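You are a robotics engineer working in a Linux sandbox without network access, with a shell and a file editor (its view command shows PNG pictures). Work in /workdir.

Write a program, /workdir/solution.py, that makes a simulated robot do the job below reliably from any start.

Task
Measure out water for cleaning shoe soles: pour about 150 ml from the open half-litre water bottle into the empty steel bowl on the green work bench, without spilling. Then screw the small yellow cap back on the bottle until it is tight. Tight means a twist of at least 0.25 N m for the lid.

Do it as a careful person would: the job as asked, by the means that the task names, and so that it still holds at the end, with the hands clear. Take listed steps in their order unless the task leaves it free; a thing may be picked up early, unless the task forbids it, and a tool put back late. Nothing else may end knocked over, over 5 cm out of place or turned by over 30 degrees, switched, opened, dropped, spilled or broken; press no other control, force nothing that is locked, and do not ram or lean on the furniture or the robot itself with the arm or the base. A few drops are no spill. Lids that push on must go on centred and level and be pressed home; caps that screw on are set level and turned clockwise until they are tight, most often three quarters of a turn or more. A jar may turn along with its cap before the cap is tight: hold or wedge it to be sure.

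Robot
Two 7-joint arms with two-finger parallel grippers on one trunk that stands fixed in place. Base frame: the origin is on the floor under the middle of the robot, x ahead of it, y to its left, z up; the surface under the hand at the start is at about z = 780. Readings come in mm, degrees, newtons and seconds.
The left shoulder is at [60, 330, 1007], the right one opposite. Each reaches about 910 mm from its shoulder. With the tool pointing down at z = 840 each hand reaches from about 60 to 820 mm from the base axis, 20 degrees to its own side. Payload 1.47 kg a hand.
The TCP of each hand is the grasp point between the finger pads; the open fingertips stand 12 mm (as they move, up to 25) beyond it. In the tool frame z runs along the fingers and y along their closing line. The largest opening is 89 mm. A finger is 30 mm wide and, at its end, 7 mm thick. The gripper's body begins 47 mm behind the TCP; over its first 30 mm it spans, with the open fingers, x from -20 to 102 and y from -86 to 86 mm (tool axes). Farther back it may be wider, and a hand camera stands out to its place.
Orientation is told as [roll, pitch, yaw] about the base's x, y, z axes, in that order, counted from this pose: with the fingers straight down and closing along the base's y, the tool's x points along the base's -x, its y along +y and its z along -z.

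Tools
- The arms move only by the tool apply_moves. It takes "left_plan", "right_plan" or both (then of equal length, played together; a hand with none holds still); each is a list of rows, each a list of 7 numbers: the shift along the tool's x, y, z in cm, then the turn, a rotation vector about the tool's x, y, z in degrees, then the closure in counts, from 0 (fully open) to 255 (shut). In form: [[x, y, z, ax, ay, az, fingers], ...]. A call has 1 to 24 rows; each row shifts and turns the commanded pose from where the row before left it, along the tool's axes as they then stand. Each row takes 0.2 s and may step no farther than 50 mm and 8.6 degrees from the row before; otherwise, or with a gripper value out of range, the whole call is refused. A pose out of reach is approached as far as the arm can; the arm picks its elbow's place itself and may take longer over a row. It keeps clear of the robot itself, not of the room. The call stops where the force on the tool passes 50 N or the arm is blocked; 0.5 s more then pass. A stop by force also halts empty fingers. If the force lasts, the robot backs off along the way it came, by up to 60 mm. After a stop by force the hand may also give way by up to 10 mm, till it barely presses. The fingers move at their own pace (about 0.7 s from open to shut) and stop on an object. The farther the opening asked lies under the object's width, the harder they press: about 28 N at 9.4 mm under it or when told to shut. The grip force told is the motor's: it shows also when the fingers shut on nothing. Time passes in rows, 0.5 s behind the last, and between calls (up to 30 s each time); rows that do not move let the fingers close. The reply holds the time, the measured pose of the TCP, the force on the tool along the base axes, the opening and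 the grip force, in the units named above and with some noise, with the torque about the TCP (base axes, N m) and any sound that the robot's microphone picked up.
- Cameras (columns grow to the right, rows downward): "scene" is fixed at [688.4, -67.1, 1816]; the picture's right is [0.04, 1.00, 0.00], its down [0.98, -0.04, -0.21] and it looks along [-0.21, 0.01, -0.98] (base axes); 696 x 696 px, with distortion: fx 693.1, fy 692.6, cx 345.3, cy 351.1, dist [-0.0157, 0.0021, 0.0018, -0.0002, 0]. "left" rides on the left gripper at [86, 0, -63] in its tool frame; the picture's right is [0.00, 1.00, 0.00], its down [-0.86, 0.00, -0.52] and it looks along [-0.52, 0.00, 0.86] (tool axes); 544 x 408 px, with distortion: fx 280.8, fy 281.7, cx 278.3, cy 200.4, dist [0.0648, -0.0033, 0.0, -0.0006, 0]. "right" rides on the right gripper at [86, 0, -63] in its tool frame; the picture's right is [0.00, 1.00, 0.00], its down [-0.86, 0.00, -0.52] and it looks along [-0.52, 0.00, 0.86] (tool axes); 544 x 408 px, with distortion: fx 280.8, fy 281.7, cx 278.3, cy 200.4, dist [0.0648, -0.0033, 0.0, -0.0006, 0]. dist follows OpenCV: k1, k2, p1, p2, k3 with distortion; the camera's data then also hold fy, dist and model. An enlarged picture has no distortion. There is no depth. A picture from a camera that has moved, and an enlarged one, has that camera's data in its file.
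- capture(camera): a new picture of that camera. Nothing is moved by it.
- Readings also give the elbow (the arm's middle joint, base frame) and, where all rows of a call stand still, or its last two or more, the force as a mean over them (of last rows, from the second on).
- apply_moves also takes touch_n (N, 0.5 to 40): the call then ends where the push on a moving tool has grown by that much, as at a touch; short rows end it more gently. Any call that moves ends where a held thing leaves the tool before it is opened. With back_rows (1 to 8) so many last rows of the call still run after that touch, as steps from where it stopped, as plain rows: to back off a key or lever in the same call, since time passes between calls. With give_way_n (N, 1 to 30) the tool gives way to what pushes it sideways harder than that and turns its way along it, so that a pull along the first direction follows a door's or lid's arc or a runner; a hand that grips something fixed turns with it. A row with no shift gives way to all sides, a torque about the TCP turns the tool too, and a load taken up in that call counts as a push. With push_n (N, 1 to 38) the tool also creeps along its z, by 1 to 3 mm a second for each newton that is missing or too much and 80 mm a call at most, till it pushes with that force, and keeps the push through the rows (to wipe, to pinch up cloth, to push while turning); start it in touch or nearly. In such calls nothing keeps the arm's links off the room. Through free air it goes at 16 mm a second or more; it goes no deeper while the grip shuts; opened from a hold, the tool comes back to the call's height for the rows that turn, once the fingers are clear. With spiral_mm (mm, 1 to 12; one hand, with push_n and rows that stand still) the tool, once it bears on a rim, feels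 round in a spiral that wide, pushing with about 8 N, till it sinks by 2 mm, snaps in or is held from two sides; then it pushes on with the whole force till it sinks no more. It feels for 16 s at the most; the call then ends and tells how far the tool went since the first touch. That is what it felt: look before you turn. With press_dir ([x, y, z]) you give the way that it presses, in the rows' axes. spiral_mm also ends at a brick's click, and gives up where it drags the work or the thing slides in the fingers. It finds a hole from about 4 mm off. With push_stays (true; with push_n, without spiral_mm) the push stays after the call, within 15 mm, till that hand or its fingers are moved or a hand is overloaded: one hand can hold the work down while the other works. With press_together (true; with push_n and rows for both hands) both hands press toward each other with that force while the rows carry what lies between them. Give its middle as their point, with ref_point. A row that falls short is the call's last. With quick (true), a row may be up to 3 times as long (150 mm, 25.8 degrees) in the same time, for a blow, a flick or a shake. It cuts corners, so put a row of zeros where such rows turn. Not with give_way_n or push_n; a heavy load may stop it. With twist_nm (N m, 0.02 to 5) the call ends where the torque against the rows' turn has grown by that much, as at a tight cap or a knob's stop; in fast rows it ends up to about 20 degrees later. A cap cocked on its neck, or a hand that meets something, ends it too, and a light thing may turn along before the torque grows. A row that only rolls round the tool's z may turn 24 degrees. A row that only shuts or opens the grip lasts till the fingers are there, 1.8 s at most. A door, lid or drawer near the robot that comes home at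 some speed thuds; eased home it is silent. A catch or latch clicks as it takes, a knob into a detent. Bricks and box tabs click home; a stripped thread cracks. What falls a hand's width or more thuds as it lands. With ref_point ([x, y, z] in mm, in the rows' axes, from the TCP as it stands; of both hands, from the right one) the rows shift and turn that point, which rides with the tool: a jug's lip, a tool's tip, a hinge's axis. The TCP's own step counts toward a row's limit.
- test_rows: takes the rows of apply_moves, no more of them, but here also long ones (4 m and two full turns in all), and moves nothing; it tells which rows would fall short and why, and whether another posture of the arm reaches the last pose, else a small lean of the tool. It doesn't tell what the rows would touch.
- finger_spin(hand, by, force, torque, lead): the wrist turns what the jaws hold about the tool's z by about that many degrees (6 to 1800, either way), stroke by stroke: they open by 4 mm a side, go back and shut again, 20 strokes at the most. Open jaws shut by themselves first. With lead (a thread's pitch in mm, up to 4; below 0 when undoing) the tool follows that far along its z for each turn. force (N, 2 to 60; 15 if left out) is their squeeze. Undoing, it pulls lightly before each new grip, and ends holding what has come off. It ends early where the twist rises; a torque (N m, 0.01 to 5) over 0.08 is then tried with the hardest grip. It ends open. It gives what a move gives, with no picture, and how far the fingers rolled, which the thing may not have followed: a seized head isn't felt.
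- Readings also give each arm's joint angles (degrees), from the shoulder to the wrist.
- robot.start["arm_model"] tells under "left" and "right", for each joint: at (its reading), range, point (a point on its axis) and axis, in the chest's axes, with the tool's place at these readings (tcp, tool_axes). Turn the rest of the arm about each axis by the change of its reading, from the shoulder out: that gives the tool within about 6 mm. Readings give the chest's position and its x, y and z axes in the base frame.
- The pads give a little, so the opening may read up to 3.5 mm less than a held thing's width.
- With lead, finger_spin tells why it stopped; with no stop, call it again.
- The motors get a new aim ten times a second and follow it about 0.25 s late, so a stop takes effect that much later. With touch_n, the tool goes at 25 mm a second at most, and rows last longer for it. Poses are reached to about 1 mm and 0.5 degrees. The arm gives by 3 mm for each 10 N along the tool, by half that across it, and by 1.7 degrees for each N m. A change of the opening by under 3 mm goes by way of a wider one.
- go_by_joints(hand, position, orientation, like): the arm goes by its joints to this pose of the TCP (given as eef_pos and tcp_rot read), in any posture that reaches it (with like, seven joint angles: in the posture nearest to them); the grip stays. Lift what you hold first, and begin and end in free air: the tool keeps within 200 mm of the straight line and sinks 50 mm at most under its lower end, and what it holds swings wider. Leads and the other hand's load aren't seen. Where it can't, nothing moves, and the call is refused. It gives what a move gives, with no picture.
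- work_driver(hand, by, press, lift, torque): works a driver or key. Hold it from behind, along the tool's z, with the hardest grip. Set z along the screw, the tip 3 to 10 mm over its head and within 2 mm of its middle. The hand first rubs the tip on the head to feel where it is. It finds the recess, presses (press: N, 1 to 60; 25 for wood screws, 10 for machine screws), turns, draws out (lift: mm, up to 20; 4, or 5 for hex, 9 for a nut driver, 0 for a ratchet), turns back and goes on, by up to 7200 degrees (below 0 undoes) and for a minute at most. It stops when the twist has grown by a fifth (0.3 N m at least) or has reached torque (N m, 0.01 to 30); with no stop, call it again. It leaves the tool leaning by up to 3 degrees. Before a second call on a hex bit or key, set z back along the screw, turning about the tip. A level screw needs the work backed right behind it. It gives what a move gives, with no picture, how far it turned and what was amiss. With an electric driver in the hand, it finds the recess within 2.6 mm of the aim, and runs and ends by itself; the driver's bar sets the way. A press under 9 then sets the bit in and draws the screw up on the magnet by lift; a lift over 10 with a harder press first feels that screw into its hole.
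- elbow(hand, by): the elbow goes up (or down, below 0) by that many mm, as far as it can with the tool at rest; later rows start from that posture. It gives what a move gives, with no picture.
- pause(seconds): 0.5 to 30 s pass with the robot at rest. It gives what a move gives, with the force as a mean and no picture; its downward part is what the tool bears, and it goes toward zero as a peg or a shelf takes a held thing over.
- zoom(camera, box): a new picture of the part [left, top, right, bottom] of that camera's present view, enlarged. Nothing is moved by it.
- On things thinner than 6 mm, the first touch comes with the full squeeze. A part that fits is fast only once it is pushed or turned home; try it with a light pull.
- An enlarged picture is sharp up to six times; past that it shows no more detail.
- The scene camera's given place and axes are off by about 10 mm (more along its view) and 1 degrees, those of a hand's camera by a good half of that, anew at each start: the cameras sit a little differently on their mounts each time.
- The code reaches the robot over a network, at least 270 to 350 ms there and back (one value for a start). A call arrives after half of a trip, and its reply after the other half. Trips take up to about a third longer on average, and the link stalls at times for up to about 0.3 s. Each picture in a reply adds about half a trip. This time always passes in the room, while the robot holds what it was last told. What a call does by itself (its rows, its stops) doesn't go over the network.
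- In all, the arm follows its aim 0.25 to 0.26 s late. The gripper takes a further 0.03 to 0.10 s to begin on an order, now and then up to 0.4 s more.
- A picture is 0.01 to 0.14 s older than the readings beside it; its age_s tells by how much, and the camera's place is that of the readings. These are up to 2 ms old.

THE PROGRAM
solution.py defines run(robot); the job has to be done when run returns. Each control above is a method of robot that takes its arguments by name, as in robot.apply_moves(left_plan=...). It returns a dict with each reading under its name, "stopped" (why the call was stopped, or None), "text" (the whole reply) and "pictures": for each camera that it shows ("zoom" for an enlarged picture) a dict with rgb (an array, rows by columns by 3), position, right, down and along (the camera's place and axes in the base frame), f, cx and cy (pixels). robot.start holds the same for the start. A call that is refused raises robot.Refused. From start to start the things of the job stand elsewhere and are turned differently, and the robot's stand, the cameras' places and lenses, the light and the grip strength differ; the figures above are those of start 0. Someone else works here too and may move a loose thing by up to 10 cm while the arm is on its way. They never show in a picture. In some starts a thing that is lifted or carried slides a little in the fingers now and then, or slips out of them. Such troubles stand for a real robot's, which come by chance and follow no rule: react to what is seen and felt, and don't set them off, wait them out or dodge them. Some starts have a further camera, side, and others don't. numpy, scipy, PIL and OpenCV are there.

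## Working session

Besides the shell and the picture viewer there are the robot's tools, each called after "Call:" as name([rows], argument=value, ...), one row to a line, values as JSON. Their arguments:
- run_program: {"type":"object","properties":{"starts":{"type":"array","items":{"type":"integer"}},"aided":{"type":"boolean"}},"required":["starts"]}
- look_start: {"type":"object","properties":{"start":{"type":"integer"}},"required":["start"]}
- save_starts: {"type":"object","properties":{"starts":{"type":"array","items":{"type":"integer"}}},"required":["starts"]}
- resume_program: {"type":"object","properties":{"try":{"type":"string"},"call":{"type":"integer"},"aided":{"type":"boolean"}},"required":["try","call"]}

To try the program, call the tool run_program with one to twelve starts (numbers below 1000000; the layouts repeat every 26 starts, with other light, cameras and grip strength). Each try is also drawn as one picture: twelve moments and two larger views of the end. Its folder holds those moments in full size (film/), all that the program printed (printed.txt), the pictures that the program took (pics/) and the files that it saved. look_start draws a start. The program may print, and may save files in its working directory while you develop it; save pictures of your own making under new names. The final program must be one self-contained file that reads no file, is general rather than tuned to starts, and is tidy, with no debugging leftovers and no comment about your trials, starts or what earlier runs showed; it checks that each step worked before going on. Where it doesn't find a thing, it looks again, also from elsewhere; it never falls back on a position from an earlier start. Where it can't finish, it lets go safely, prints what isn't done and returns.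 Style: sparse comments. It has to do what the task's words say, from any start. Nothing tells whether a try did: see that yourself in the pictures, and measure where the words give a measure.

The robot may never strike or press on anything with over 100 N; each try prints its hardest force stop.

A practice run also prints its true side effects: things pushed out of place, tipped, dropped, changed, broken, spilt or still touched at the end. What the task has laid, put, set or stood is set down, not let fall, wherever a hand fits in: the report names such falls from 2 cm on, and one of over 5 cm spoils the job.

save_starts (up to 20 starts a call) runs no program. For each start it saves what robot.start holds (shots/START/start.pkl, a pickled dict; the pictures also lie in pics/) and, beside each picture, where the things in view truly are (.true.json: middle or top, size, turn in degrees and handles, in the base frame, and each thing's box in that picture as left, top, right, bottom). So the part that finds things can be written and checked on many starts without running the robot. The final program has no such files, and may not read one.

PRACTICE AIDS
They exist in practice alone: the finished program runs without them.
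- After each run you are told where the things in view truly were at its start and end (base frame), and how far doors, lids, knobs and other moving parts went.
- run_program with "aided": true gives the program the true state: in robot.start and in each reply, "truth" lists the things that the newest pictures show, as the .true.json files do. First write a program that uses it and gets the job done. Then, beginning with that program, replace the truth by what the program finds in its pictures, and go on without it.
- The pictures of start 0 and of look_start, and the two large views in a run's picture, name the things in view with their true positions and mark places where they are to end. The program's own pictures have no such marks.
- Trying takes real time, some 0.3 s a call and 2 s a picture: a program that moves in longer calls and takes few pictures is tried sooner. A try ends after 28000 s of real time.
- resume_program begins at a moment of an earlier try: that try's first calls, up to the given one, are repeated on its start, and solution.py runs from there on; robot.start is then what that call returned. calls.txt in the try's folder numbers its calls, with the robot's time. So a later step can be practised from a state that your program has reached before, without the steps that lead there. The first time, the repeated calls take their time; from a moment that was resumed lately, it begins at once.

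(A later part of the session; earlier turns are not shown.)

Call:
run_program(starts=[104,114,115,118,122], aided=true)

```text
start 104: the program ran to its end; ended at 416 s after 203 calls; force stops 0; side effects: none; picture: runs/036_start104/film.png
truly, at the start (base frame, mm): water bottle middle [715.0, -131.0, 886.0], turned 179.0 degrees; steel water bowl middle [362.0, 180.0, 813.0], turned 24.0 degrees; lid middle [420.0, -180.0, 786.0], turned -90.0 degrees
truly, at the end (base frame, mm): water bottle middle [504.0, 33.0, 886.0], turned -159.0 degrees; steel water bowl middle [362.0, 180.0, 813.0], turned 24.0 degrees; lid middle [504.0, 33.0, 990.0], turned 15.0 degrees; sole brush middle [646.0, -280.0, 797.0], turned -70.0 degrees; left small cupboard door middle [824.0, 259.0, 1002.0], turned to 0.0 degrees (shut 0.0, open 112.0)
truly, parts that move: left small cupboard door turns from 0 (shut) to 112 (open) degrees: 0 at the start, 0 to 0 on the way, 0 at the end; right small cupboard door turns from 0 (shut) to 112 (open) degrees: 0 at the start, 0 to 0 on the way, 0 at the end; right bench drawer slides from 0 (shut) to 330 (open) mm: 0 at the start, 0 to 0 on the way, 0 at the end
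Trying again: the left hand lost its hold.
Trying again: test stall tipped.
The cap is screwed down tight.

start 114: the program ran to its end; ended at 887 s after 497 calls; force stops 0; side effects: none; picture: runs/036_start114/film.png
truly, at the start (base frame, mm): water bottle middle [786.0, 237.0, 886.0], turned -29.0 degrees; steel water bowl middle [689.0, 498.0, 813.0], turned -129.0 degrees
truly, at the end (base frame, mm): water bottle middle [670.0, -151.0, 886.0], turned -44.0 degrees; steel water bowl middle [689.0, 498.0, 813.0], turned -129.0 degrees; lid middle [670.0, -151.0, 990.0], turned -18.0 degrees
truly, parts that move: middle bench drawer slides from 0 (shut) to 330 (open) mm: 0 at the start, 0 to 0 on the way, 0 at the end; right bench drawer slides from 0 (shut) to 330 (open) mm: 0 at the start, 0 to 0 on the way, 0 at the end; left small cupboard door turns from 0 (shut) to 112 (open) degrees: 0 at the start, 0 to 0 on the way, 0 at the end; right small cupboard door turns from 0 (shut) to 112 (open) degrees: 0 at the start, 0 to 0 on the way, 0 at the end
Trying again: the left hand lost its hold.
Trying again: test stall tipped.
Trying again: the right hand lost its hold.
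Trying again: the right hand lost its hold.
Trying again: the right hand lost its hold.
Trying again: test stall capping.
The cap is screwed down tight.

start 115: the program ran to its end; ended at 488 s after 257 calls; force stops 0; side effects: none; picture: runs/036_start115/film.png
truly, at the start (base frame, mm): water bottle middle [809.0, -50.0, 886.0], turned -109.0 degrees; steel water bowl middle [726.0, 232.0, 813.0], turned 120.0 degrees
truly, at the end (base frame, mm): water bottle middle [696.0, -214.0, 886.0], turned -106.0 degrees; steel water bowl middle [726.0, 232.0, 813.0], turned 120.0 degrees; lid middle [696.0, -214.0, 990.0], turned 3.0 degrees
truly, parts that move: right bench drawer slides from 0 (shut) to 330 (open) mm: 0 at the start, 0 to 0 on the way, 0 at the end; right small cupboard door turns from 0 (shut) to 112 (open) degrees: 0 at the start, 0 to 0 on the way, 0 at the end; middle bench drawer slides from 0 (shut) to 330 (open) mm: 0 at the start, 0 to 0 on the way, 0 at the end; left small cupboard door turns from 0 (shut) to 112 (open) degrees: 0 at the start, 0 to 0 on the way, 0 at the end
Trying again: the left hand lost its hold.
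Trying again: test stall tipped.
Trying again: test stall capping.
The cap is screwed down tight.

start 118: the program ran to its end; ended at 836 s after 474 calls; force stops 0; side effects: none; picture: runs/036_start118/film.png
truly, at the start (base frame, mm): water bottle middle [693.0, -99.0, 886.0], turned -108.0 degrees; steel water bowl middle [706.0, 151.0, 813.0], turned 2.0 degrees
truly, at the end (base frame, mm): water bottle middle [695.0, -213.0, 886.0], turned -85.0 degrees; steel water bowl middle [706.0, 151.0, 813.0], turned 2.0 degrees; lid middle [695.0, -213.0, 990.0], turned 166.0 degrees
truly, parts that move: right bench drawer slides from 0 (shut) to 330 (open) mm: 0 at the start, 0 to 0 on the way, 0 at the end; right small cupboard door turns from 0 (shut) to 112 (open) degrees: 0 at the start, 0 to 0 on the way, 0 at the end; left small cupboard door turns from 0 (shut) to 112 (open) degrees: 0 at the start, 0 to 0 on the way, 0 at the end; middle bench drawer slides from 0 (shut) to 330 (open) mm: 0 at the start, 0 to 0 on the way, 0 at the end
Trying again: the left hand lost its hold.
Trying again: test stall tipped.
Trying again: the right hand lost its hold.
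Trying again: the right hand lost its hold.
Trying again: the left hand lost its hold.
Trying again: test stall capping.
The cap is screwed down tight.

start 122: the program ran to its end; ended at 469 s after 256 calls; force stops 0; side effects: none; picture: runs/036_start122/film.png
truly, at the start (base frame, mm): water bottle middle [852.0, -118.0, 886.0], turned 97.0 degrees; steel water bowl middle [747.0, 332.0, 813.0], turned 88.0 degrees
truly, at the end (base frame, mm): water bottle middle [695.0, -215.0, 886.0], turned 103.0 degrees; steel water bowl middle [747.0, 332.0, 813.0], turned 88.0 degrees; lid middle [695.0, -215.0, 990.0], turned 7.0 degrees
truly, parts that move: right bench drawer slides from 0 (shut) to 330 (open) mm: 0 at the start, 0 to 0 on the way, 0 at the end; right small cupboard door turns from 0 (shut) to 112 (open) degrees: 0 at the start, 0 to 0 on the way, 0 at the end; middle bench drawer slides from 0 (shut) to 330 (open) mm: 0 at the start, 0 to 0 on the way, 0 at the end; left small cupboard door turns from 0 (shut) to 112 (open) degrees: 0 at the start, 0 to 0 on the way, 0 at the end
Trying again: test stall capping.
Trying again: test stall tipped.
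Trying again: the right hand lost its hold.
The cap is screwed down tight.
```

```bash
cd /workdir; for s in 114 118 122; do echo == $s; grep -h "cap 0 \|cap 110\|left the tool\|PUT\|STALL\|DROP\|on side\|flipped\|False \[" runs/036_start$s/dbg.txt | sed "s/; the commanded pose is now the measured one//; s/'stopped': //; s/\.0\([],]\)/\1/g" | cut -c1-140; done; grep -h PUT runs/036_start1{04,15}/dbg.txt
```

```text
== 114
41 DROP 
106 STALL tipped 
252 cap 110 16.73 45 [ 1.7 -0.5] False ([720, -130, 786], [780, 793], -90, 0) [0.77]
257 cap 0 16.73 45 [ 0.1 -0.1] False ([720, -130, 786], [780, 793], -90, 0) [0.86]
265 off right [0.1 0.7 2.7] {'stopped in row 1 (right hand): the held thing left the tool'} 
310 cap 110 10.44 18 [ 0.8 -0.9] True ([762, -197, 786], [780, 793], -17, 180) [0.86]
345 cap 110 10.45 18 [ 0.8 -1.1] True ([762, -197, 786], [780, 793], -17, 180) [1, 0.84]
351 cap 0 10.45 18 None False ([762, -197, 786], [780, 793], -17, 180) [0.57, 0.41]
369 PUT [ 698. -236.] 132.0 644.89 
389 cap 110 98.01 65 [0.2 3.1] True ([700, -236, 787], [780, 793], -19, 180) [1, 0.66]
395 cap 0 98.01 65 [-0.3  2. ] True ([700, -236, 787], [780, 793], -19, 180) [0.75]
413 on side [ 696.9 -216.4  808.8] ([700, -234, 796], [775, 817], 8, 90) 
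427 off right [-0.  -0.4 -0.1] {'stopped in row 23 (right hand): the held thing left the tool'} 
452 cap 110 101.04 65 [-1.2  2.3] False ([696, -202, 786], [780, 793], 38, 0) [1, 0.93]
493 cap 110 11.34 6 [ 1.6 -0.5] False ([696, -202, 786], [780, 793], 38, 0) [0.98]
499 cap 0 11.34 6 [-0.5 -0.1] False ([696, -202, 786], [780, 793], 38, 0) [0.95]
508 off right [-0.9 -0.3  0.4] {'stopped in row 14 (right hand): the held thing left the tool', 'heard': 'thud'} 
522 cap 110 12.02 0 [ 1.1 -1. ] True ([644, -202, 786], [780, 793], 87, 180) [1, 1]
552 cap 110 12.01 65 [ 1.  -0.3] True ([644, -202, 786], [780, 793], 87, 180) [1, 0.59, 1]
558 cap 0 12.01 65 [-1.  -0.4] True ([644, -202, 786], [780, 793], 87, 180) [0.5, 0.68]
577 on side [ 658.8 -198.7  815.8] ([619, -217, 786], [780, 793], 127, 180) 
586 flipped [ 629.1 -205.6  809.9] ([618, -217, 786], [780, 793], 127, 180) 
614 cap 110 102.26 65 [-10.    9.3] True ([618, -217, 786], [780, 793], 127, 180) [0.8, 0.7]
619 cap 0 102.26 65 [-10.5   9. ] True ([618, -217, 786], [780, 793], 127, 180) [0.7]
637 on side [ 603.1 -190.5  809.1] ([607, -207, 796], [775, 817], -168, 90) 
657 flipped [ 605.4 -199.5  809.2] ([608, -207, 786], [780, 793], -105, 0) 
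699 cap 110 12.84 0 [1.8 0.2] False ([608, -207, 786], [780, 793], -105, 0) [0.95]
704 cap 0 12.84 0 [-0.5  0.5] False ([608, -207, 786], [780, 793], -105, 0) [0.95]
736 STALL capping 
== 118
42 DROP 
106 STALL tipped 
271 cap 110 11.79 45 [ 1.6 -0.7] False ([770, -180, 786], [780, 793], -90, 0) [0.75]
277 cap 0 11.79 45 [0.1 0. ] False ([770, -180, 786], [780, 793], -90, 0) [0.98]
296 PUT [ 718. -164.] 104.0 678.62 
336 cap 110 14.17 12 [ 2.  -0.3] False ([719, -164, 786], [780, 793], -87, 0) [0.93]
342 cap 0 14.17 12 [ 0.2 -0.3] False ([719, -164, 786], [780, 793], -87, 0) [0.91]
351 off right [  0.8  -1.3 -28.1] {'stopped in row 13 (right hand): the held thing left the tool', 'heard': 'thud'} 
375 cap 110 14.38 30 [ 1.6 -1. ] True ([803, -138, 786], [780, 793], -60, 180) [1, 0.77]
416 cap 110 14.33 30 [ 1.7 -1. ] True ([803, -138, 786], [780, 793], -60, 180) [1, 0.77]
422 cap 0 14.33 30 [-1.6 -1.1] True ([803, -138, 786], [780, 793], -60, 180) [0.68]
432 off right [11.3 18.4  0.7] {'stopped in row 13 (right hand): the held thing left the tool'} 
457 cap 110 7.26 12 [ 0.6 -0.3] True ([743, -241, 786], [780, 793], -65, 180) [1, 0.93]
463 cap 0 7.26 12 [-2.1  0.3] True ([743, -241, 786], [780, 793], -65, 180) [0.86]
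482 PUT [ 702. -340.] 84.0 642.08 
504 cap 110 88.62 65 [1.1 1.4] True ([705, -339, 786], [780, 793], -74, 180) [0.73, 0.68]
510 cap 0 88.62 65 [0.2 1.5] True ([705, -339, 786], [780, 793], -74, 180) [0.61]
528 on side [ 706.  -318.6  809. ] ([706, -337, 796], [775, 816], -1, 90) 
549 flipped [ 706.  -328.9  809.3] ([706, -338, 786], [780, 793], 64, 0) 
596 cap 110 -1.11 0 [ 2.1 -0.1] False ([706, -338, 786], [780, 793], 64, 0) [1]
601 cap 0 -1.11 0 [0.2 0.3] False ([706, -338, 786], [780, 793], 64, 0) [0.91]
616 see_bottle False [ -2.9  -0.3 -48.    1.2] [-1.7  0.1  1. ] 0.78 1 [0.97]
686 STALL capping 
== 122
50 STALL capping 
50 DROP 
114 STALL tipped 
251 cap 110 15.5 45 [ 0.2 -1.2] False ([770, -130, 786], [780, 793], -90, 0) [0.77]
256 cap 0 15.5 45 [ 0.1 -0. ] False ([770, -130, 786], [780, 793], -90, 0) [1]
275 PUT [ 738. -268.] 116.0 680.83 
314 cap 110 5.08 6 [-0.2  0.1] False ([738, -268, 786], [780, 793], -100, 0) [0.95]
319 cap 0 5.08 6 [-0.   0.1] False ([738, -268, 786], [780, 793], -100, 0) [0.98]
330 off right [-0.2 -0.4  0.3] {'stopped in row 4 (right hand): the held thing left the tool', 'heard': 'thud'} 
345 cap 110 4.95 6 [0.3 0. ] False ([714, -271, 786], [780, 793], -88, 0) [1, 1]
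350 cap 0 4.95 6 [0.3 0.4] False ([714, -271, 786], [780, 793], -88, 0) [0.98]
293 PUT [ 682. -208.] 235.15 633.85 
261 PUT [ 726. -204.] 108.0 677.81 
```

```bash
cd /workdir && cat dev/build.sh && dev/build.sh final && python3 -m py_compile solution.py && wc -l solution.py && awk 'length>120' solution.py | wc -l && grep -n -i -E "debug|dbg|truth|SKIP|_TEST|open\(|imwrite|pickle" solution.py; python3 -m pyflakes solution.py 2>&1 | head
```

```text
#!/bin/bash
# build.sh final | build.sh dbg [python lines...]
cd /workdir
if [ "$1" = final ]; then
  cat dev/see.py dev/act.py | grep -v '# dbg$' | python3 -c "import sys,re; print(re.sub(r'\n{4,}','\n\n\n',sys.stdin.read()).rstrip())" > solution.py
else
  shift; cat dev/see.py dev/act.py dev/dbg.py > solution.py; echo "SKIP_POUR = False" >> solution.py
  for l in "$@"; do echo "$l" >> solution.py; done
fi
python3 -m pyflakes solution.py 2>/dev/null || python3 -m py_compile solution.py
1470 solution.py
0
python3.13: No module named pyflakes
```

```bash
cd /workdir && sed -n 1,520p solution.py
```

```text
"""Pours 150 ml from the water bottle into the steel bowl, by weight, and screws the cap back on.

The left hand carries, tips and steadies the bottle; the right one watches the bench and works the cap.
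"""
import re
from contextlib import suppress

import cv2
import numpy as np
from scipy.spatial.transform import Rotation

# Lengths in mm, angles in degrees, forces in N; heights of things are counted from their foot.
BENCH = 780.0
BOTTLE_R, BOTTLE_H, LABEL, COLLAR = 32.6, 213.0, (62.7, 110.5), 199.0
SQUEEZE = 0.94  # of the bottle between the fingers
BOWL_R, BOWL_H = 86.0, 66.0
CAP_R, CAP_H = 16.0, 13.0
CAP_PROFILE = np.array([[15.5, 0], [16, 1.5], [16, 9.5], [14.65, 12.7]]).T  # radii, heights
UPTURNED_PROFILE = np.array([[15, 0], [16.8, 3], [16.8, 13]]).T
SEATED, SCREWED = 6.4, 3.0  # how far the cap drops over the lip, and how far the thread then draws it
CLUTTER_H = 40.0
BENCH_TINT = np.array([0.915, 1.0, 0.815])

LENS_AT = np.array([86.3, 0.0, -63.1])
LENS_AXES = np.array([[0, 1, 0], [-0.8563, 0, -0.5165], [-0.5165, 0, 0.8563]]).T
UP = np.array([0.0, 0.0, 1.0])

CELL = 4.0
GRID = np.stack(np.meshgrid(np.arange(150, 1200, CELL), np.arange(-600, 800, CELL), indexing="ij"), -1)


def turn(vector):
    return Rotation.from_rotvec(vector, degrees=True).as_matrix()


def norm(v):
    return np.linalg.norm(v, axis=-1)


def ramp(x, low, high):
    return np.clip((x - low) / (high - low), 0, 1)


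def at_height(xy, height):
    xy = np.asarray(xy, float)[..., :2]
    return np.concatenate([xy, np.full(xy.shape[:-1] + (1,), BENCH + height)], -1)


def circle(radius, angles):
    a = np.radians(angles)
    return radius * np.stack([np.cos(a), np.sin(a), 0 * a], -1)


def azimuth(v):
    return np.degrees(np.arctan2(v[..., 1], v[..., 0]))


def sample(image, uv):
    """Bilinear lookup; NaN outside the picture."""
    flat = np.asarray(uv, np.float32).reshape(-1, 2)
    padded = np.resize(flat, (len(flat) // 1000 + 1, 1000, 2))
    out = cv2.remap(image, padded, None, cv2.INTER_LINEAR, borderValue=(np.nan,) * 4)
    return out.reshape((-1,) + image.shape[2:])[:len(flat)].reshape(np.shape(uv)[:-1] + image.shape[2:])


class Mount:
    """What a hand camera's own data leave out: its true seat on the hand and its colour cast."""

    def __init__(self):
        self.offset, self.shift, self.tilt, self.gain = np.zeros(3), np.zeros(3), np.zeros(3), np.ones(3)


class View:
    """A hand camera's picture with its geometry."""

    def __init__(self, picture, mount, opening):
        self.picture, self.opening = picture, opening
        u, _, vt = np.linalg.svd(np.array([picture["right"], picture["down"], picture["along"]], float).T)
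        self.tool = u @ vt @ LENS_AXES.T
        self.tcp = np.array(picture["position"]) - self.tool @ LENS_AT - mount.offset
        self.eye = self.tcp + self.tool @ (LENS_AT + LENS_AXES @ mount.shift)
        self.axes = u @ vt @ turn(mount.tilt)
        self.focal = np.array([picture["f"], picture.get("fy", picture["f"])])
        self.centre = np.array([picture["cx"], picture["cy"]])
        self.dist = picture.get("dist", np.zeros(5))
        self.rgb = (picture["rgb"] * mount.gain).astype(np.float32)
        self.clear = np.ones(self.rgb.shape[:2], np.float32)
        self.hide_fingers()
        on_bench = self.rgb[..., 1][self.bench_tinted()]
        if len(on_bench) > 5000:
            self.rgb *= np.clip(92 / np.median(on_bench), 0.7, 1.3)

    def lens(self, q):
        xy = np.clip(q[..., :2] / np.maximum(q[..., 2:], 1e-3), -9, 9)
        r2 = np.minimum((xy ** 2).sum(-1, keepdims=True), 3)
        k1, k2, p1, p2, k3 = self.dist
        gain = 1 + r2 * (k1 + r2 * (k2 + r2 * k3)) + 2 * (p2 * xy[..., :1] + p1 * xy[..., 1:])
        return (xy * gain + r2 * [p2, p1]) * self.focal + self.centre

    def project(self, points):
        return self.lens((points - self.eye) @ self.axes)

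    def hide(self, corners):
        """Leaves out what a convex body with these corners covers."""
        uv = np.clip(self.project(corners), -9000, 9000).astype(np.int32)
        cv2.fillConvexPoly(self.clear, cv2.convexHull(uv), np.nan)

    def hide_fingers(self):
        tip = 15 + 13 * ramp(self.opening, 89, 50)
        for side in (-1, 1):
            corners = [[x, side * (self.opening / 2 + y), z] for x in (-17, 17)
                       for y, z in ((-2, tip), (11, tip), (-2, -50), (40, -50))]
            self.hide(self.tcp + np.array(corners) @ self.tool.T)

    def hide_bar(self, a, b, radius):
        rim = circle(radius, np.arange(0, 360, 20))[:, :2] @ np.linalg.svd((b - a)[None])[2][1:]
        self.hide(np.r_[a + rim, b + rim])

    def chroma(self):
        r, g, b = np.moveaxis(np.log(cv2.GaussianBlur(self.rgb, (0, 0), 0.7) + 10), -1, 0)
        return r - g, g - b, g

    def yellow(self):
        warm, lack_blue, _ = self.chroma()
        return ramp(lack_blue, 0.35, 0.8) * ramp(warm, -0.15, 0) * ramp(warm, 0.42, 0.27)

    def green(self):
        warm, lack_blue, _ = self.chroma()
        return ramp(warm, -0.25, -0.45) * ramp(lack_blue, 0.15, 0.35)

    def pale(self):
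        warm, lack_blue, light = self.chroma()
        return ramp(light, 4.7, 4.95) * ramp(lack_blue, 0.2, 0.1) * ramp(abs(warm), 0.2, 0.1)

    def bench_tinted(self):
        warm, lack_blue, light = self.chroma()
        return (warm < -0.02) & (warm > -0.35) & (lack_blue > 0.1) & (lack_blue < 0.5) & (light < 5.0)

    def stain_tinted(self):
        warm, lack_blue, light = self.chroma()
        return (abs(warm - 0.15) < 0.25) & (lack_blue > 0.12) & (abs(light - 4.55) < 0.27)

    def plan(self, image, height):
        """The image laid on the level plane at this height over the bench."""
        return sample(image.astype(np.float32) * self.clear, self.project(at_height(GRID, height)))


def normals(uv, inside):
    t = np.gradient(uv, axis=0)
    n = np.stack([t[:, 1], -t[:, 0]], -1)
    n /= norm(n)[:, None] + 1e-9
    return n * np.sign(((uv - inside) * n).sum(-1, keepdims=True))


def curves(project, parts):
    """Pixels and outward normals of curves, each given with a point on its inner side."""
    uv = [project(points) for points, _ in parts]
    return np.concatenate(uv), np.concatenate([normals(u, project(p[1])) for u, p in zip(uv, parts)])


def step_across(image, blur):
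    """Gives a function for how much the image rises along normals."""
    image = cv2.GaussianBlur(image.astype(np.float32), (0, 0), blur).reshape(image.shape)
    return lambda uv, n: sample(image, uv + blur * n) - sample(image, uv - blur * n)


def fit_outline(outline, edges, start, spread, reaches, floor):
    """Moves outline(x) -> (pixels, normals) onto edges; returns x and the share of the seen outline found."""
    start, spread = np.array(start, float), np.array(spread, float)
    x = start.copy()
    for reach in reaches:
        uv, n = outline(x)
        t = np.arange(-reach - 1, reach + 1.01, 0.5)
        strength = edges(uv[:, None] + t[:, None] * n[:, None], n[:, None])
        seen = np.isfinite(strength).all(1)
        strength = np.nan_to_num(strength)
        best = (strength * np.exp(-0.5 * (t / (1.5 * reach)) ** 2))[:, 1:-1].argmax(1) + 1
        a, b, c = (strength[np.arange(len(uv)), best + i] for i in (-1, 0, 1))
        gap = t[best] + 0.25 * np.clip((a - c) / np.minimum(a - 2 * b + c, -1e-9), -1, 1)
        trust = (seen & (b > floor)) * np.minimum(b / (3 * floor), 1)
        slope = np.stack([((outline(x + d)[0] - uv) * n).sum(1) / 0.1 for d in 0.1 * np.eye(len(x))], 1)
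        step = np.zeros(len(x))
        for scale in (reach, reach / 2, reach / 4, reach / 4):
            weighted = slope.T * trust / (1 + ((gap - slope @ step) / max(scale, 0.4)) ** 2) ** 2
            step = np.linalg.solve(weighted @ slope + np.diag(spread ** -2), weighted @ gap + (start - x) / spread ** 2)
        x = x + step
    found = (trust > 0) & (abs(gap - slope @ step) < 0.6 * reach)
    return x, found.sum() / max(seen.sum(), 0.4 * len(seen))


def calibrate(pictures, places, opening):
    """The camera's mount, from where it shows the open, empty fingers and how it shows the bench."""
    mount = Mount()
    views = [View(picture, mount, opening) for picture in pictures]
    parts = []
    for side in (-1, 1):
        for a, b, n in (([-14.9, 0.7, 8], [-14.9, 0.7, -24], 14), ([-11, 0.7, 11.3], [11, 0.7, 11.3], 8),
                        ([13.7, 2.7, 12.3], [13.7, 6.2, 12.3], 5), ([13.7, 9.3, 9], [13.7, 9.3, -1], 6),
                        ([13.7, 10.2, -9], [13.7, 10.2, -22], 8)):
            edge = (np.r_[np.linspace(a, b, n), [[0, 3.7, -5]]] + [0, opening / 2, 0]) * [1, side, 1]
            edge = (edge - LENS_AT) @ LENS_AXES
            parts.append((edge[:-1], edge[-1]))
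    light = np.dstack([np.log(view.rgb.mean(2) + 12) for view in views[:4]])

    def outline(x):
        return curves(lambda q: views[0].lens((q - x[:3]) @ turn(x[3:])), parts)

    def edges(blur):
        rise = step_across(light, blur)
        return lambda uv, n: np.tanh(rise(uv, n) / 0.5).mean(-1)

    steps = np.arange(-18, 18.1, 1.5)
    shifts = np.stack(np.meshgrid(steps, steps, steps), -1).reshape(-1, 3)
    shifted = views[0].lens(np.concatenate([part[0] for part in parts]) - shifts[:, None])
    score = np.nan_to_num(edges(2.5)(shifted, outline(np.zeros(6))[1]), nan=0.1).mean(1)
    x, share = fit_outline(outline, edges(1.0), np.r_[shifts[score.argmax()], 0, 0, 0],
                           (5, 5, 5, 0.1, 0.1, 0.15), (6, 4, 3, 2, 2), 0.05)
    mount.shift, mount.tilt = x[:3], x[3:]
    mount.offset = np.median([view.tcp - place for view, place in zip(views, places)], 0)

    colours = np.concatenate([sample(v.rgb, v.project(at_height(GRID[::3, ::3], 0))).reshape(-1, 3) for v in views])
    tint = colours / (colours[:, 1:2] + 1)
    greenish = (tint[:, 0] < 1.03) & (tint[:, 2] < 0.9) & (tint[:, 2] > 0.6) & (colours[:, 1] < 150)
    if greenish.any():
        mount.gain = BENCH_TINT * 92 / np.median(colours[greenish], 0)
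    return mount, share


def ring_mean(plan, inner, outer):
    """Mean of a plan between two radii round each cell; NaN where most of that is unseen."""
    steps = np.arange(-(outer // CELL), outer // CELL + 1) * CELL
    radius = np.hypot(*np.meshgrid(steps, steps))
    kernel = ((radius >= inner) & (radius <= outer)).astype(np.float32)
    total, count = (cv2.filter2D(a.astype(np.float32), -1, kernel / kernel.sum(), borderType=cv2.BORDER_CONSTANT)
                    for a in (np.nan_to_num(plan), np.isfinite(plan)))
    return np.where(count > 0.3, total / np.maximum(count, 0.1), np.nan)


def mean_seen(plans):
    count = np.isfinite(plans).sum(0)
    return np.where(count > 0, np.nansum(plans, 0) / np.maximum(count, 1), np.nan)


def peaks(score, floor, where, count=3):
    score = np.nan_to_num(score) * where
    for _ in range(count):
        cell = np.unravel_index(score.argmax(), score.shape)
        if score[cell] < floor:
            return
        yield GRID[cell].copy()
        score = score * (norm(GRID - GRID[cell]) > 40)


def cheapest(cost):
    return GRID[np.unravel_index(cost.argmin(), cost.shape)].copy()


def fit_model(view, model, edges, foot, axis, shifts, spread, size, tilts=(0,), likeness=None):
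    """Tries the model at these shifts and tilts (about the fingers' closing line), then fits its outline.

    size is the finest detail, in mm, that the model has right. Gives foot, axis and the share of the outline found.
    """
    blur = max(1.0, size * view.focal[0] / norm(foot - view.eye))
    hinge, rough = view.tool[:, 1], edges(view, 1.5 * blur)

    def placed(x):
        tilt = turn(hinge * x[3] * any(tilts))
        return view.tcp + tilt @ (foot - view.tcp) + x[:3], tilt @ axis

    best = -np.inf, None
    for tilt in tilts:
        pose = placed(np.array([0, 0, 0, tilt]))
        parts = model(view, *pose)
        uv = view.project(np.concatenate([part[0] for part in parts]) + shifts[:, None])
        score = np.tanh(4 * np.nan_to_num(rough(uv, curves(view.project, parts)[1]))).mean(1)
        if likeness:
            score += likeness(pose[0] + shifts, pose[1])
        if score.max() > best[0]:
            best = score.max(), np.r_[shifts[score.argmax()], tilt]
    x, share = fit_outline(lambda x: curves(view.project, model(view, *placed(x))), edges(view, blur),
                           best[1], (*spread, 3), blur * np.array([4, 3, 2.5]), 0.06)
    return *placed(x), share


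def patch(u, v, reach, step):
    steps = np.arange(-reach, reach + step / 2, step)
    return (steps[:, None, None] * u + steps[:, None] * v).reshape(-1, 3)


def locate(views, model, edges, guess, reach=36, enough=0.7):
    """Where an upright thing stands, near a guess: the mean over the views that show it, or None."""
    foot, places, weights = at_height(guess, 0), [], []
    for view in views:
        if np.isfinite(sample(view.clear, curves(view.project, model(view, foot, UP))[0])).mean() > 0.3:
            place, _, share = fit_model(view, model, edges, foot, UP, patch(*np.eye(3)[:2], reach, reach / 24),
                                        (10, 10, 0.2), 0.5 if model is bottle_curves else 0.25)
            if share > enough:
                places.append(place[:2])
                weights.append(norm(place - view.eye) ** -2)
    return np.average(places, 0, weights) if places else None


def any_edges(view, blur):
    rise = step_across(view.rgb * view.clear[..., None] / 200, blur)
    return lambda uv, n: norm(rise(uv, n))


def label_edges(view, blur):
    """Any edge at the flanks of a bottle upright in the picture, but only a green one across it."""
    flank, across = any_edges(view, blur), step_across(0.6 * view.chroma()[0], blur)
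    return lambda uv, n: np.where(abs(n[..., 0]) > 0.9, flank(uv, n), across(uv, n))


def pale_edges(view, blur):
    return step_across(-view.rgb[..., 2] * view.clear / 150, blur)


def yellow_edges(view, blur):
    red, green, blue = np.moveaxis(view.rgb, -1, 0)
    return step_across((blue - (red + green) / 2) / (green + 60) * view.clear, blur)


def facing(view, point, axis):
    """Axes at a point of a round thing: toward the camera, across, and along its own axis."""
    toward = view.eye - point
    if norm(np.cross(toward, axis)) < 0.12 * norm(toward):
        toward = view.axes[:, 1]
    toward = toward - axis * (toward @ axis)
    toward /= norm(toward)
    return np.array([toward, np.cross(axis, toward), axis])


def bowl_curves(view, foot, axis):
    middle = foot + BOWL_H * axis
    return [(middle + circle(BOWL_R, np.arange(0, 360, 6)) @ facing(view, foot, axis), middle)]


def bottle_curves(view, foot, axis, squeeze=1.0):
    """The bottle's two flanks, the ends of its label and the near side of its foot."""
    frame = facing(view, foot, axis)
    half = np.degrees(np.arccos(BOTTLE_R / max((view.eye - foot) @ frame[0], 40)))
    front = np.linspace(-55, 55, 14)
    parts = [(circle(BOTTLE_R, front) + height * UP, circle(BOTTLE_R, 0) + 85 * UP) for height in LABEL]
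    parts.append((circle(BOTTLE_R - 2.7, front) + 2 * UP, circle(BOTTLE_R, 0) + 30 * UP))
    ribs = np.array([9, 12, 15, 18, 27.5, 29.5, 38.5, 40.5, 49.5, 51.5])
    for side in (-half, half):
        for radius, heights in ((BOTTLE_R - 0.6, ribs), (BOTTLE_R, np.linspace(LABEL[0] + 2, LABEL[1] - 2, 12))):
            parts.append((circle(radius, side) + heights[:, None] * UP, 60 * UP))
    frame[1] *= squeeze
    return [(foot + points @ frame, foot + inside @ frame) for points, inside in parts]


def gripped_bottle_curves(view, foot, axis):
    return bottle_curves(view, foot, axis, (view.opening + 1) / (2 * BOTTLE_R))


def cap_curves(view, foot, axis, profile=CAP_PROFILE):
    """The near and the far arc of the cap's outline."""
    frame, arcs = facing(view, foot, axis), []
    toward, _, above = frame @ (view.eye - foot)
    for arc in (np.linspace(-80, 80, 22), np.linspace(100, 260, 22)):
        outward = circle(1, arc)
        radius, height = profile[:, np.argmax(profile[0] - outward[:, :1] * profile[1] * toward / above, 1)]
        arcs.append((foot + (radius[:, None] * outward + height[:, None] * UP) @ frame, foot + axis * CAP_H / 2))
    return arcs


def upturned_cap_curves(view, foot, axis):
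    return cap_curves(view, foot, axis, UPTURNED_PROFILE)


def collar_curves(view, foot, axis):
    """Both edges of the near half of the yellow collar on the bottle's neck."""
    frame = facing(view, foot, axis)
    outer, inner = np.linspace(-95, 95, 30), np.linspace(-60, 60, 14)
    return [(foot + (circle(15.5, outer) + (COLLAR - 1) * UP) @ frame, foot + COLLAR * axis),
            (foot + (circle(14.3, inner) + (COLLAR + 3) * UP) @ frame, foot + COLLAR * axis + 90 * frame[0])]


def collar_rim_curves(view, foot, axis):
    return collar_curves(view, foot, axis)[:1]


def cap_top_curves(view, foot, axis):
    """The far arc of the top of a cap that is screwed down on the bottle."""
    return cap_curves(view, foot + (BOTTLE_H - SEATED - SCREWED) * axis, axis)[1:]


class Label:
    """The print on the bottle as seen just before gripping; it tells later how far the bottle has slid."""

    def __init__(self, view, foot):
        angles, heights = np.meshgrid(np.arange(-48, 49, 8.0), np.arange(LABEL[0] - 4, LABEL[1] + 2, 3.0))
        points = circle(BOTTLE_R, angles) + heights[..., None] * UP
        ink = sample(self.ink_in(view), view.project(foot + points @ facing(view, foot, UP)))
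        shown = np.isfinite(ink[..., 0])
        self.points, self.ink = points[shown] * [1, SQUEEZE, 1], ink[shown]

    @staticmethod
    def ink_in(view):
        warm, _, light = view.chroma()
        green, fine, coarse = (cv2.GaussianBlur(image, (0, 0), blur)
                               for image, blur in ((ramp(warm, -0.12, -0.4), 5), (light, 5), (light, 15)))
        return np.dstack([green, 0.7 * (fine - coarse)])

    def likeness(self, view):
        """Gives a function for how well the print agrees with the view, for feet and an axis."""
        ink = self.ink_in(view)

        def score(feet, axis):
            seen = sample(ink, view.project(feet[:, None] + self.points @ facing(view, feet.mean(0), axis)))
            return -12 * np.nan_to_num((seen - self.ink) ** 2, nan=0.02).mean((1, 2))
        return score


def first_found(places):
    return next((place for place in places if place is not None), None)


def find_bowl(views, where):
    plan = mean_seen([view.plan(view.pale(), BOWL_H) for view in views])
    score = ring_mean(plan, 0, BOWL_R - 6) - ring_mean(plan, BOWL_R + 6, BOWL_R + 26)
    return first_found(locate(views, bowl_curves, pale_edges, xy) for xy in peaks(score, 0.3, where))


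def find_bottle(views, where):
    body = [np.maximum(view.pale(), view.green()) for view in views]
    inside = mean_seen([view.plan(image, height) for view, image in zip(views, body) for height in (10, 40, 70, 100)])
    around = np.fmin.reduce([view.plan(image, 0) for view, image in zip(views, body)])
    collar = mean_seen([view.plan(cv2.dilate(view.yellow(), np.ones((7, 7))), COLLAR) for view in views])
    score = ring_mean(inside, 0, BOTTLE_R - 5) - ring_mean(around, BOTTLE_R + 6, BOTTLE_R + 20)
    score *= 0.6 + 0.4 * np.nan_to_num(collar, nan=0.5)
    return first_found(locate(views, bottle_curves, any_edges, xy) for xy in peaks(score, 0.3, where))


def yellow_spots(views, where):
    scores = []
    for view in views:
        plan, bench = view.plan(view.yellow(), CAP_H / 2), view.plan(view.bench_tinted(), 0)
        score = ring_mean(plan, 0, CAP_R - 3) - 1.5 * ring_mean(plan, CAP_R + 10, CAP_R + 22)
        scores.append(score * ramp(ring_mean(bench, CAP_R + 10, CAP_R + 50), 0.2, 0.5))
    return peaks(np.fmax.reduce(scores), 0.35, where)


def find_cap(views, where):
    return first_found(locate(views, model, yellow_edges, xy, 12, 0.6)
                       for xy in yellow_spots(views, where) for model in (cap_curves, upturned_cap_curves))


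def find_cap_on_side(views, where):
    """The middle of a yellow spot of about the cap's size, whatever its outline."""
    plan = np.nan_to_num(mean_seen([view.plan(view.yellow(), CAP_R) for view in views]))
    for xy in yellow_spots(views, where):
        near = norm(GRID - xy) < 2.5 * CAP_R
        if plan[near].any():
            return np.average(GRID[near], 0, plan[near])


def shows_hollow(view, cap):
    """Whether the cap lies upside down: then its inside is darker than its rim."""
    def light(radii):
        rings = [circle(radius, np.arange(0, 360, 10)) for radius in radii]
        return sample(view.rgb[..., 1], view.project(at_height(cap, CAP_H) + rings))
    return np.percentile(light((3, 6, 9)), 25) < 0.8 * np.median(light((12, 13, 14, 15)).max(0))


def grown(plan, radius):
    size = 2 * round(radius / CELL) + 1
    return cv2.dilate(plan.astype(np.uint8), cv2.getStructuringElement(cv2.MORPH_ELLIPSE, (size, size)))


def look_up(plan, xy):
    cell = np.clip(np.rint((np.asarray(xy)[..., :2] - GRID[0, 0]) / CELL).astype(int), 0, np.array(plan.shape) - 1)
    return plan[cell[..., 0], cell[..., 1]]


class Bench:
    """Where the bench top is, and where on it other things stand."""

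    def __init__(self):
        self.green = np.zeros(GRID.shape[:2], bool)
        self.clutter = np.zeros(GRID.shape[:2], bool)
        self.margin = np.zeros(GRID.shape[:2])

    def see_top(self, views):
        green = np.fmax.reduce([view.plan(view.bench_tinted(), 0) for view in views])
        self.green |= cv2.medianBlur((green > 0.5).astype(np.uint8), 5) > 0
        _, labels, stats, _ = cv2.connectedComponentsWithStats(self.green.astype(np.uint8))
        if len(stats) > 1:
            cells = cv2.findNonZero((labels == 1 + stats[1:, cv2.CC_STAT_AREA].argmax()).astype(np.uint8))
            top = cv2.fillConvexPoly(np.zeros(labels.shape, np.uint8), cv2.convexHull(cells), 1)
            self.margin = CELL * cv2.distanceTransform(top, cv2.DIST_L2, 5)

    def see_clutter(self, views):
        green = np.fmax.reduce([view.plan(view.bench_tinted(), 0) for view in views])
        stain = np.fmin.reduce([view.plan(view.stain_tinted(), 0) for view in views])
        self.clutter = cv2.medianBlur(((green < 0.5) & (stain < 0.5) & (self.margin > 30)).astype(np.uint8), 5) > 0


FINGERS_DOWN = np.diag([-1.0, 1.0, -1.0])
SHOULDER = {"left": np.array([60.0, 330.0]), "right": np.array([60.0, -330.0])}
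OPEN, AJAR, ROUND_CAP, SHUT = 0, 95, 125, 255
FINGER_REACH = 24.5
HAND_OUTLINE = np.array([[x, side * y, z] for side in (-1, 0, 1) for x, y, z in (
    (-15, 36, 22), (15, 36, 22), (0, 60, -10), (-20, 86, -47), (20, 86, -47), (60, 25, -47), (102, 20, -47),
    (102, 20, -80), (-42, 40, -100), (42, 40, -100), (-45, 40, -170), (-120, 40, -247), (-120, 40, -300))])
LOOKOUT, SECOND_LOOKOUT = np.array([570.0, -240, 1300]), np.array([470.0, -380, 1260])

GRASP_H, GRASP_PITCH = 97.0, 25.0
CLEARANCE, MOST_SLIDE = 13.0, 28.0
WANTED_ML, CLOSE_ML, N_PER_ML = 150.0, 8.0, 0.00981
AIMED_ML = WANTED_ML - 4  # a little more runs out after the last step
FLOW_WEIGHT, FLOW_TILT, ML_PER_DEGREE = 4.14, 78.3, 20.5  # a bottle of this weight begins to pour at this tilt

OVER_BOTTLE = BOTTLE_H + 35
CAPPING_REACH = (400.0, 645.0)
SEATING_LEAN, FLIPPING_LEAN = 30, 65
TIGHT_NM, TWIST_NM = 0.3, 0.4
```

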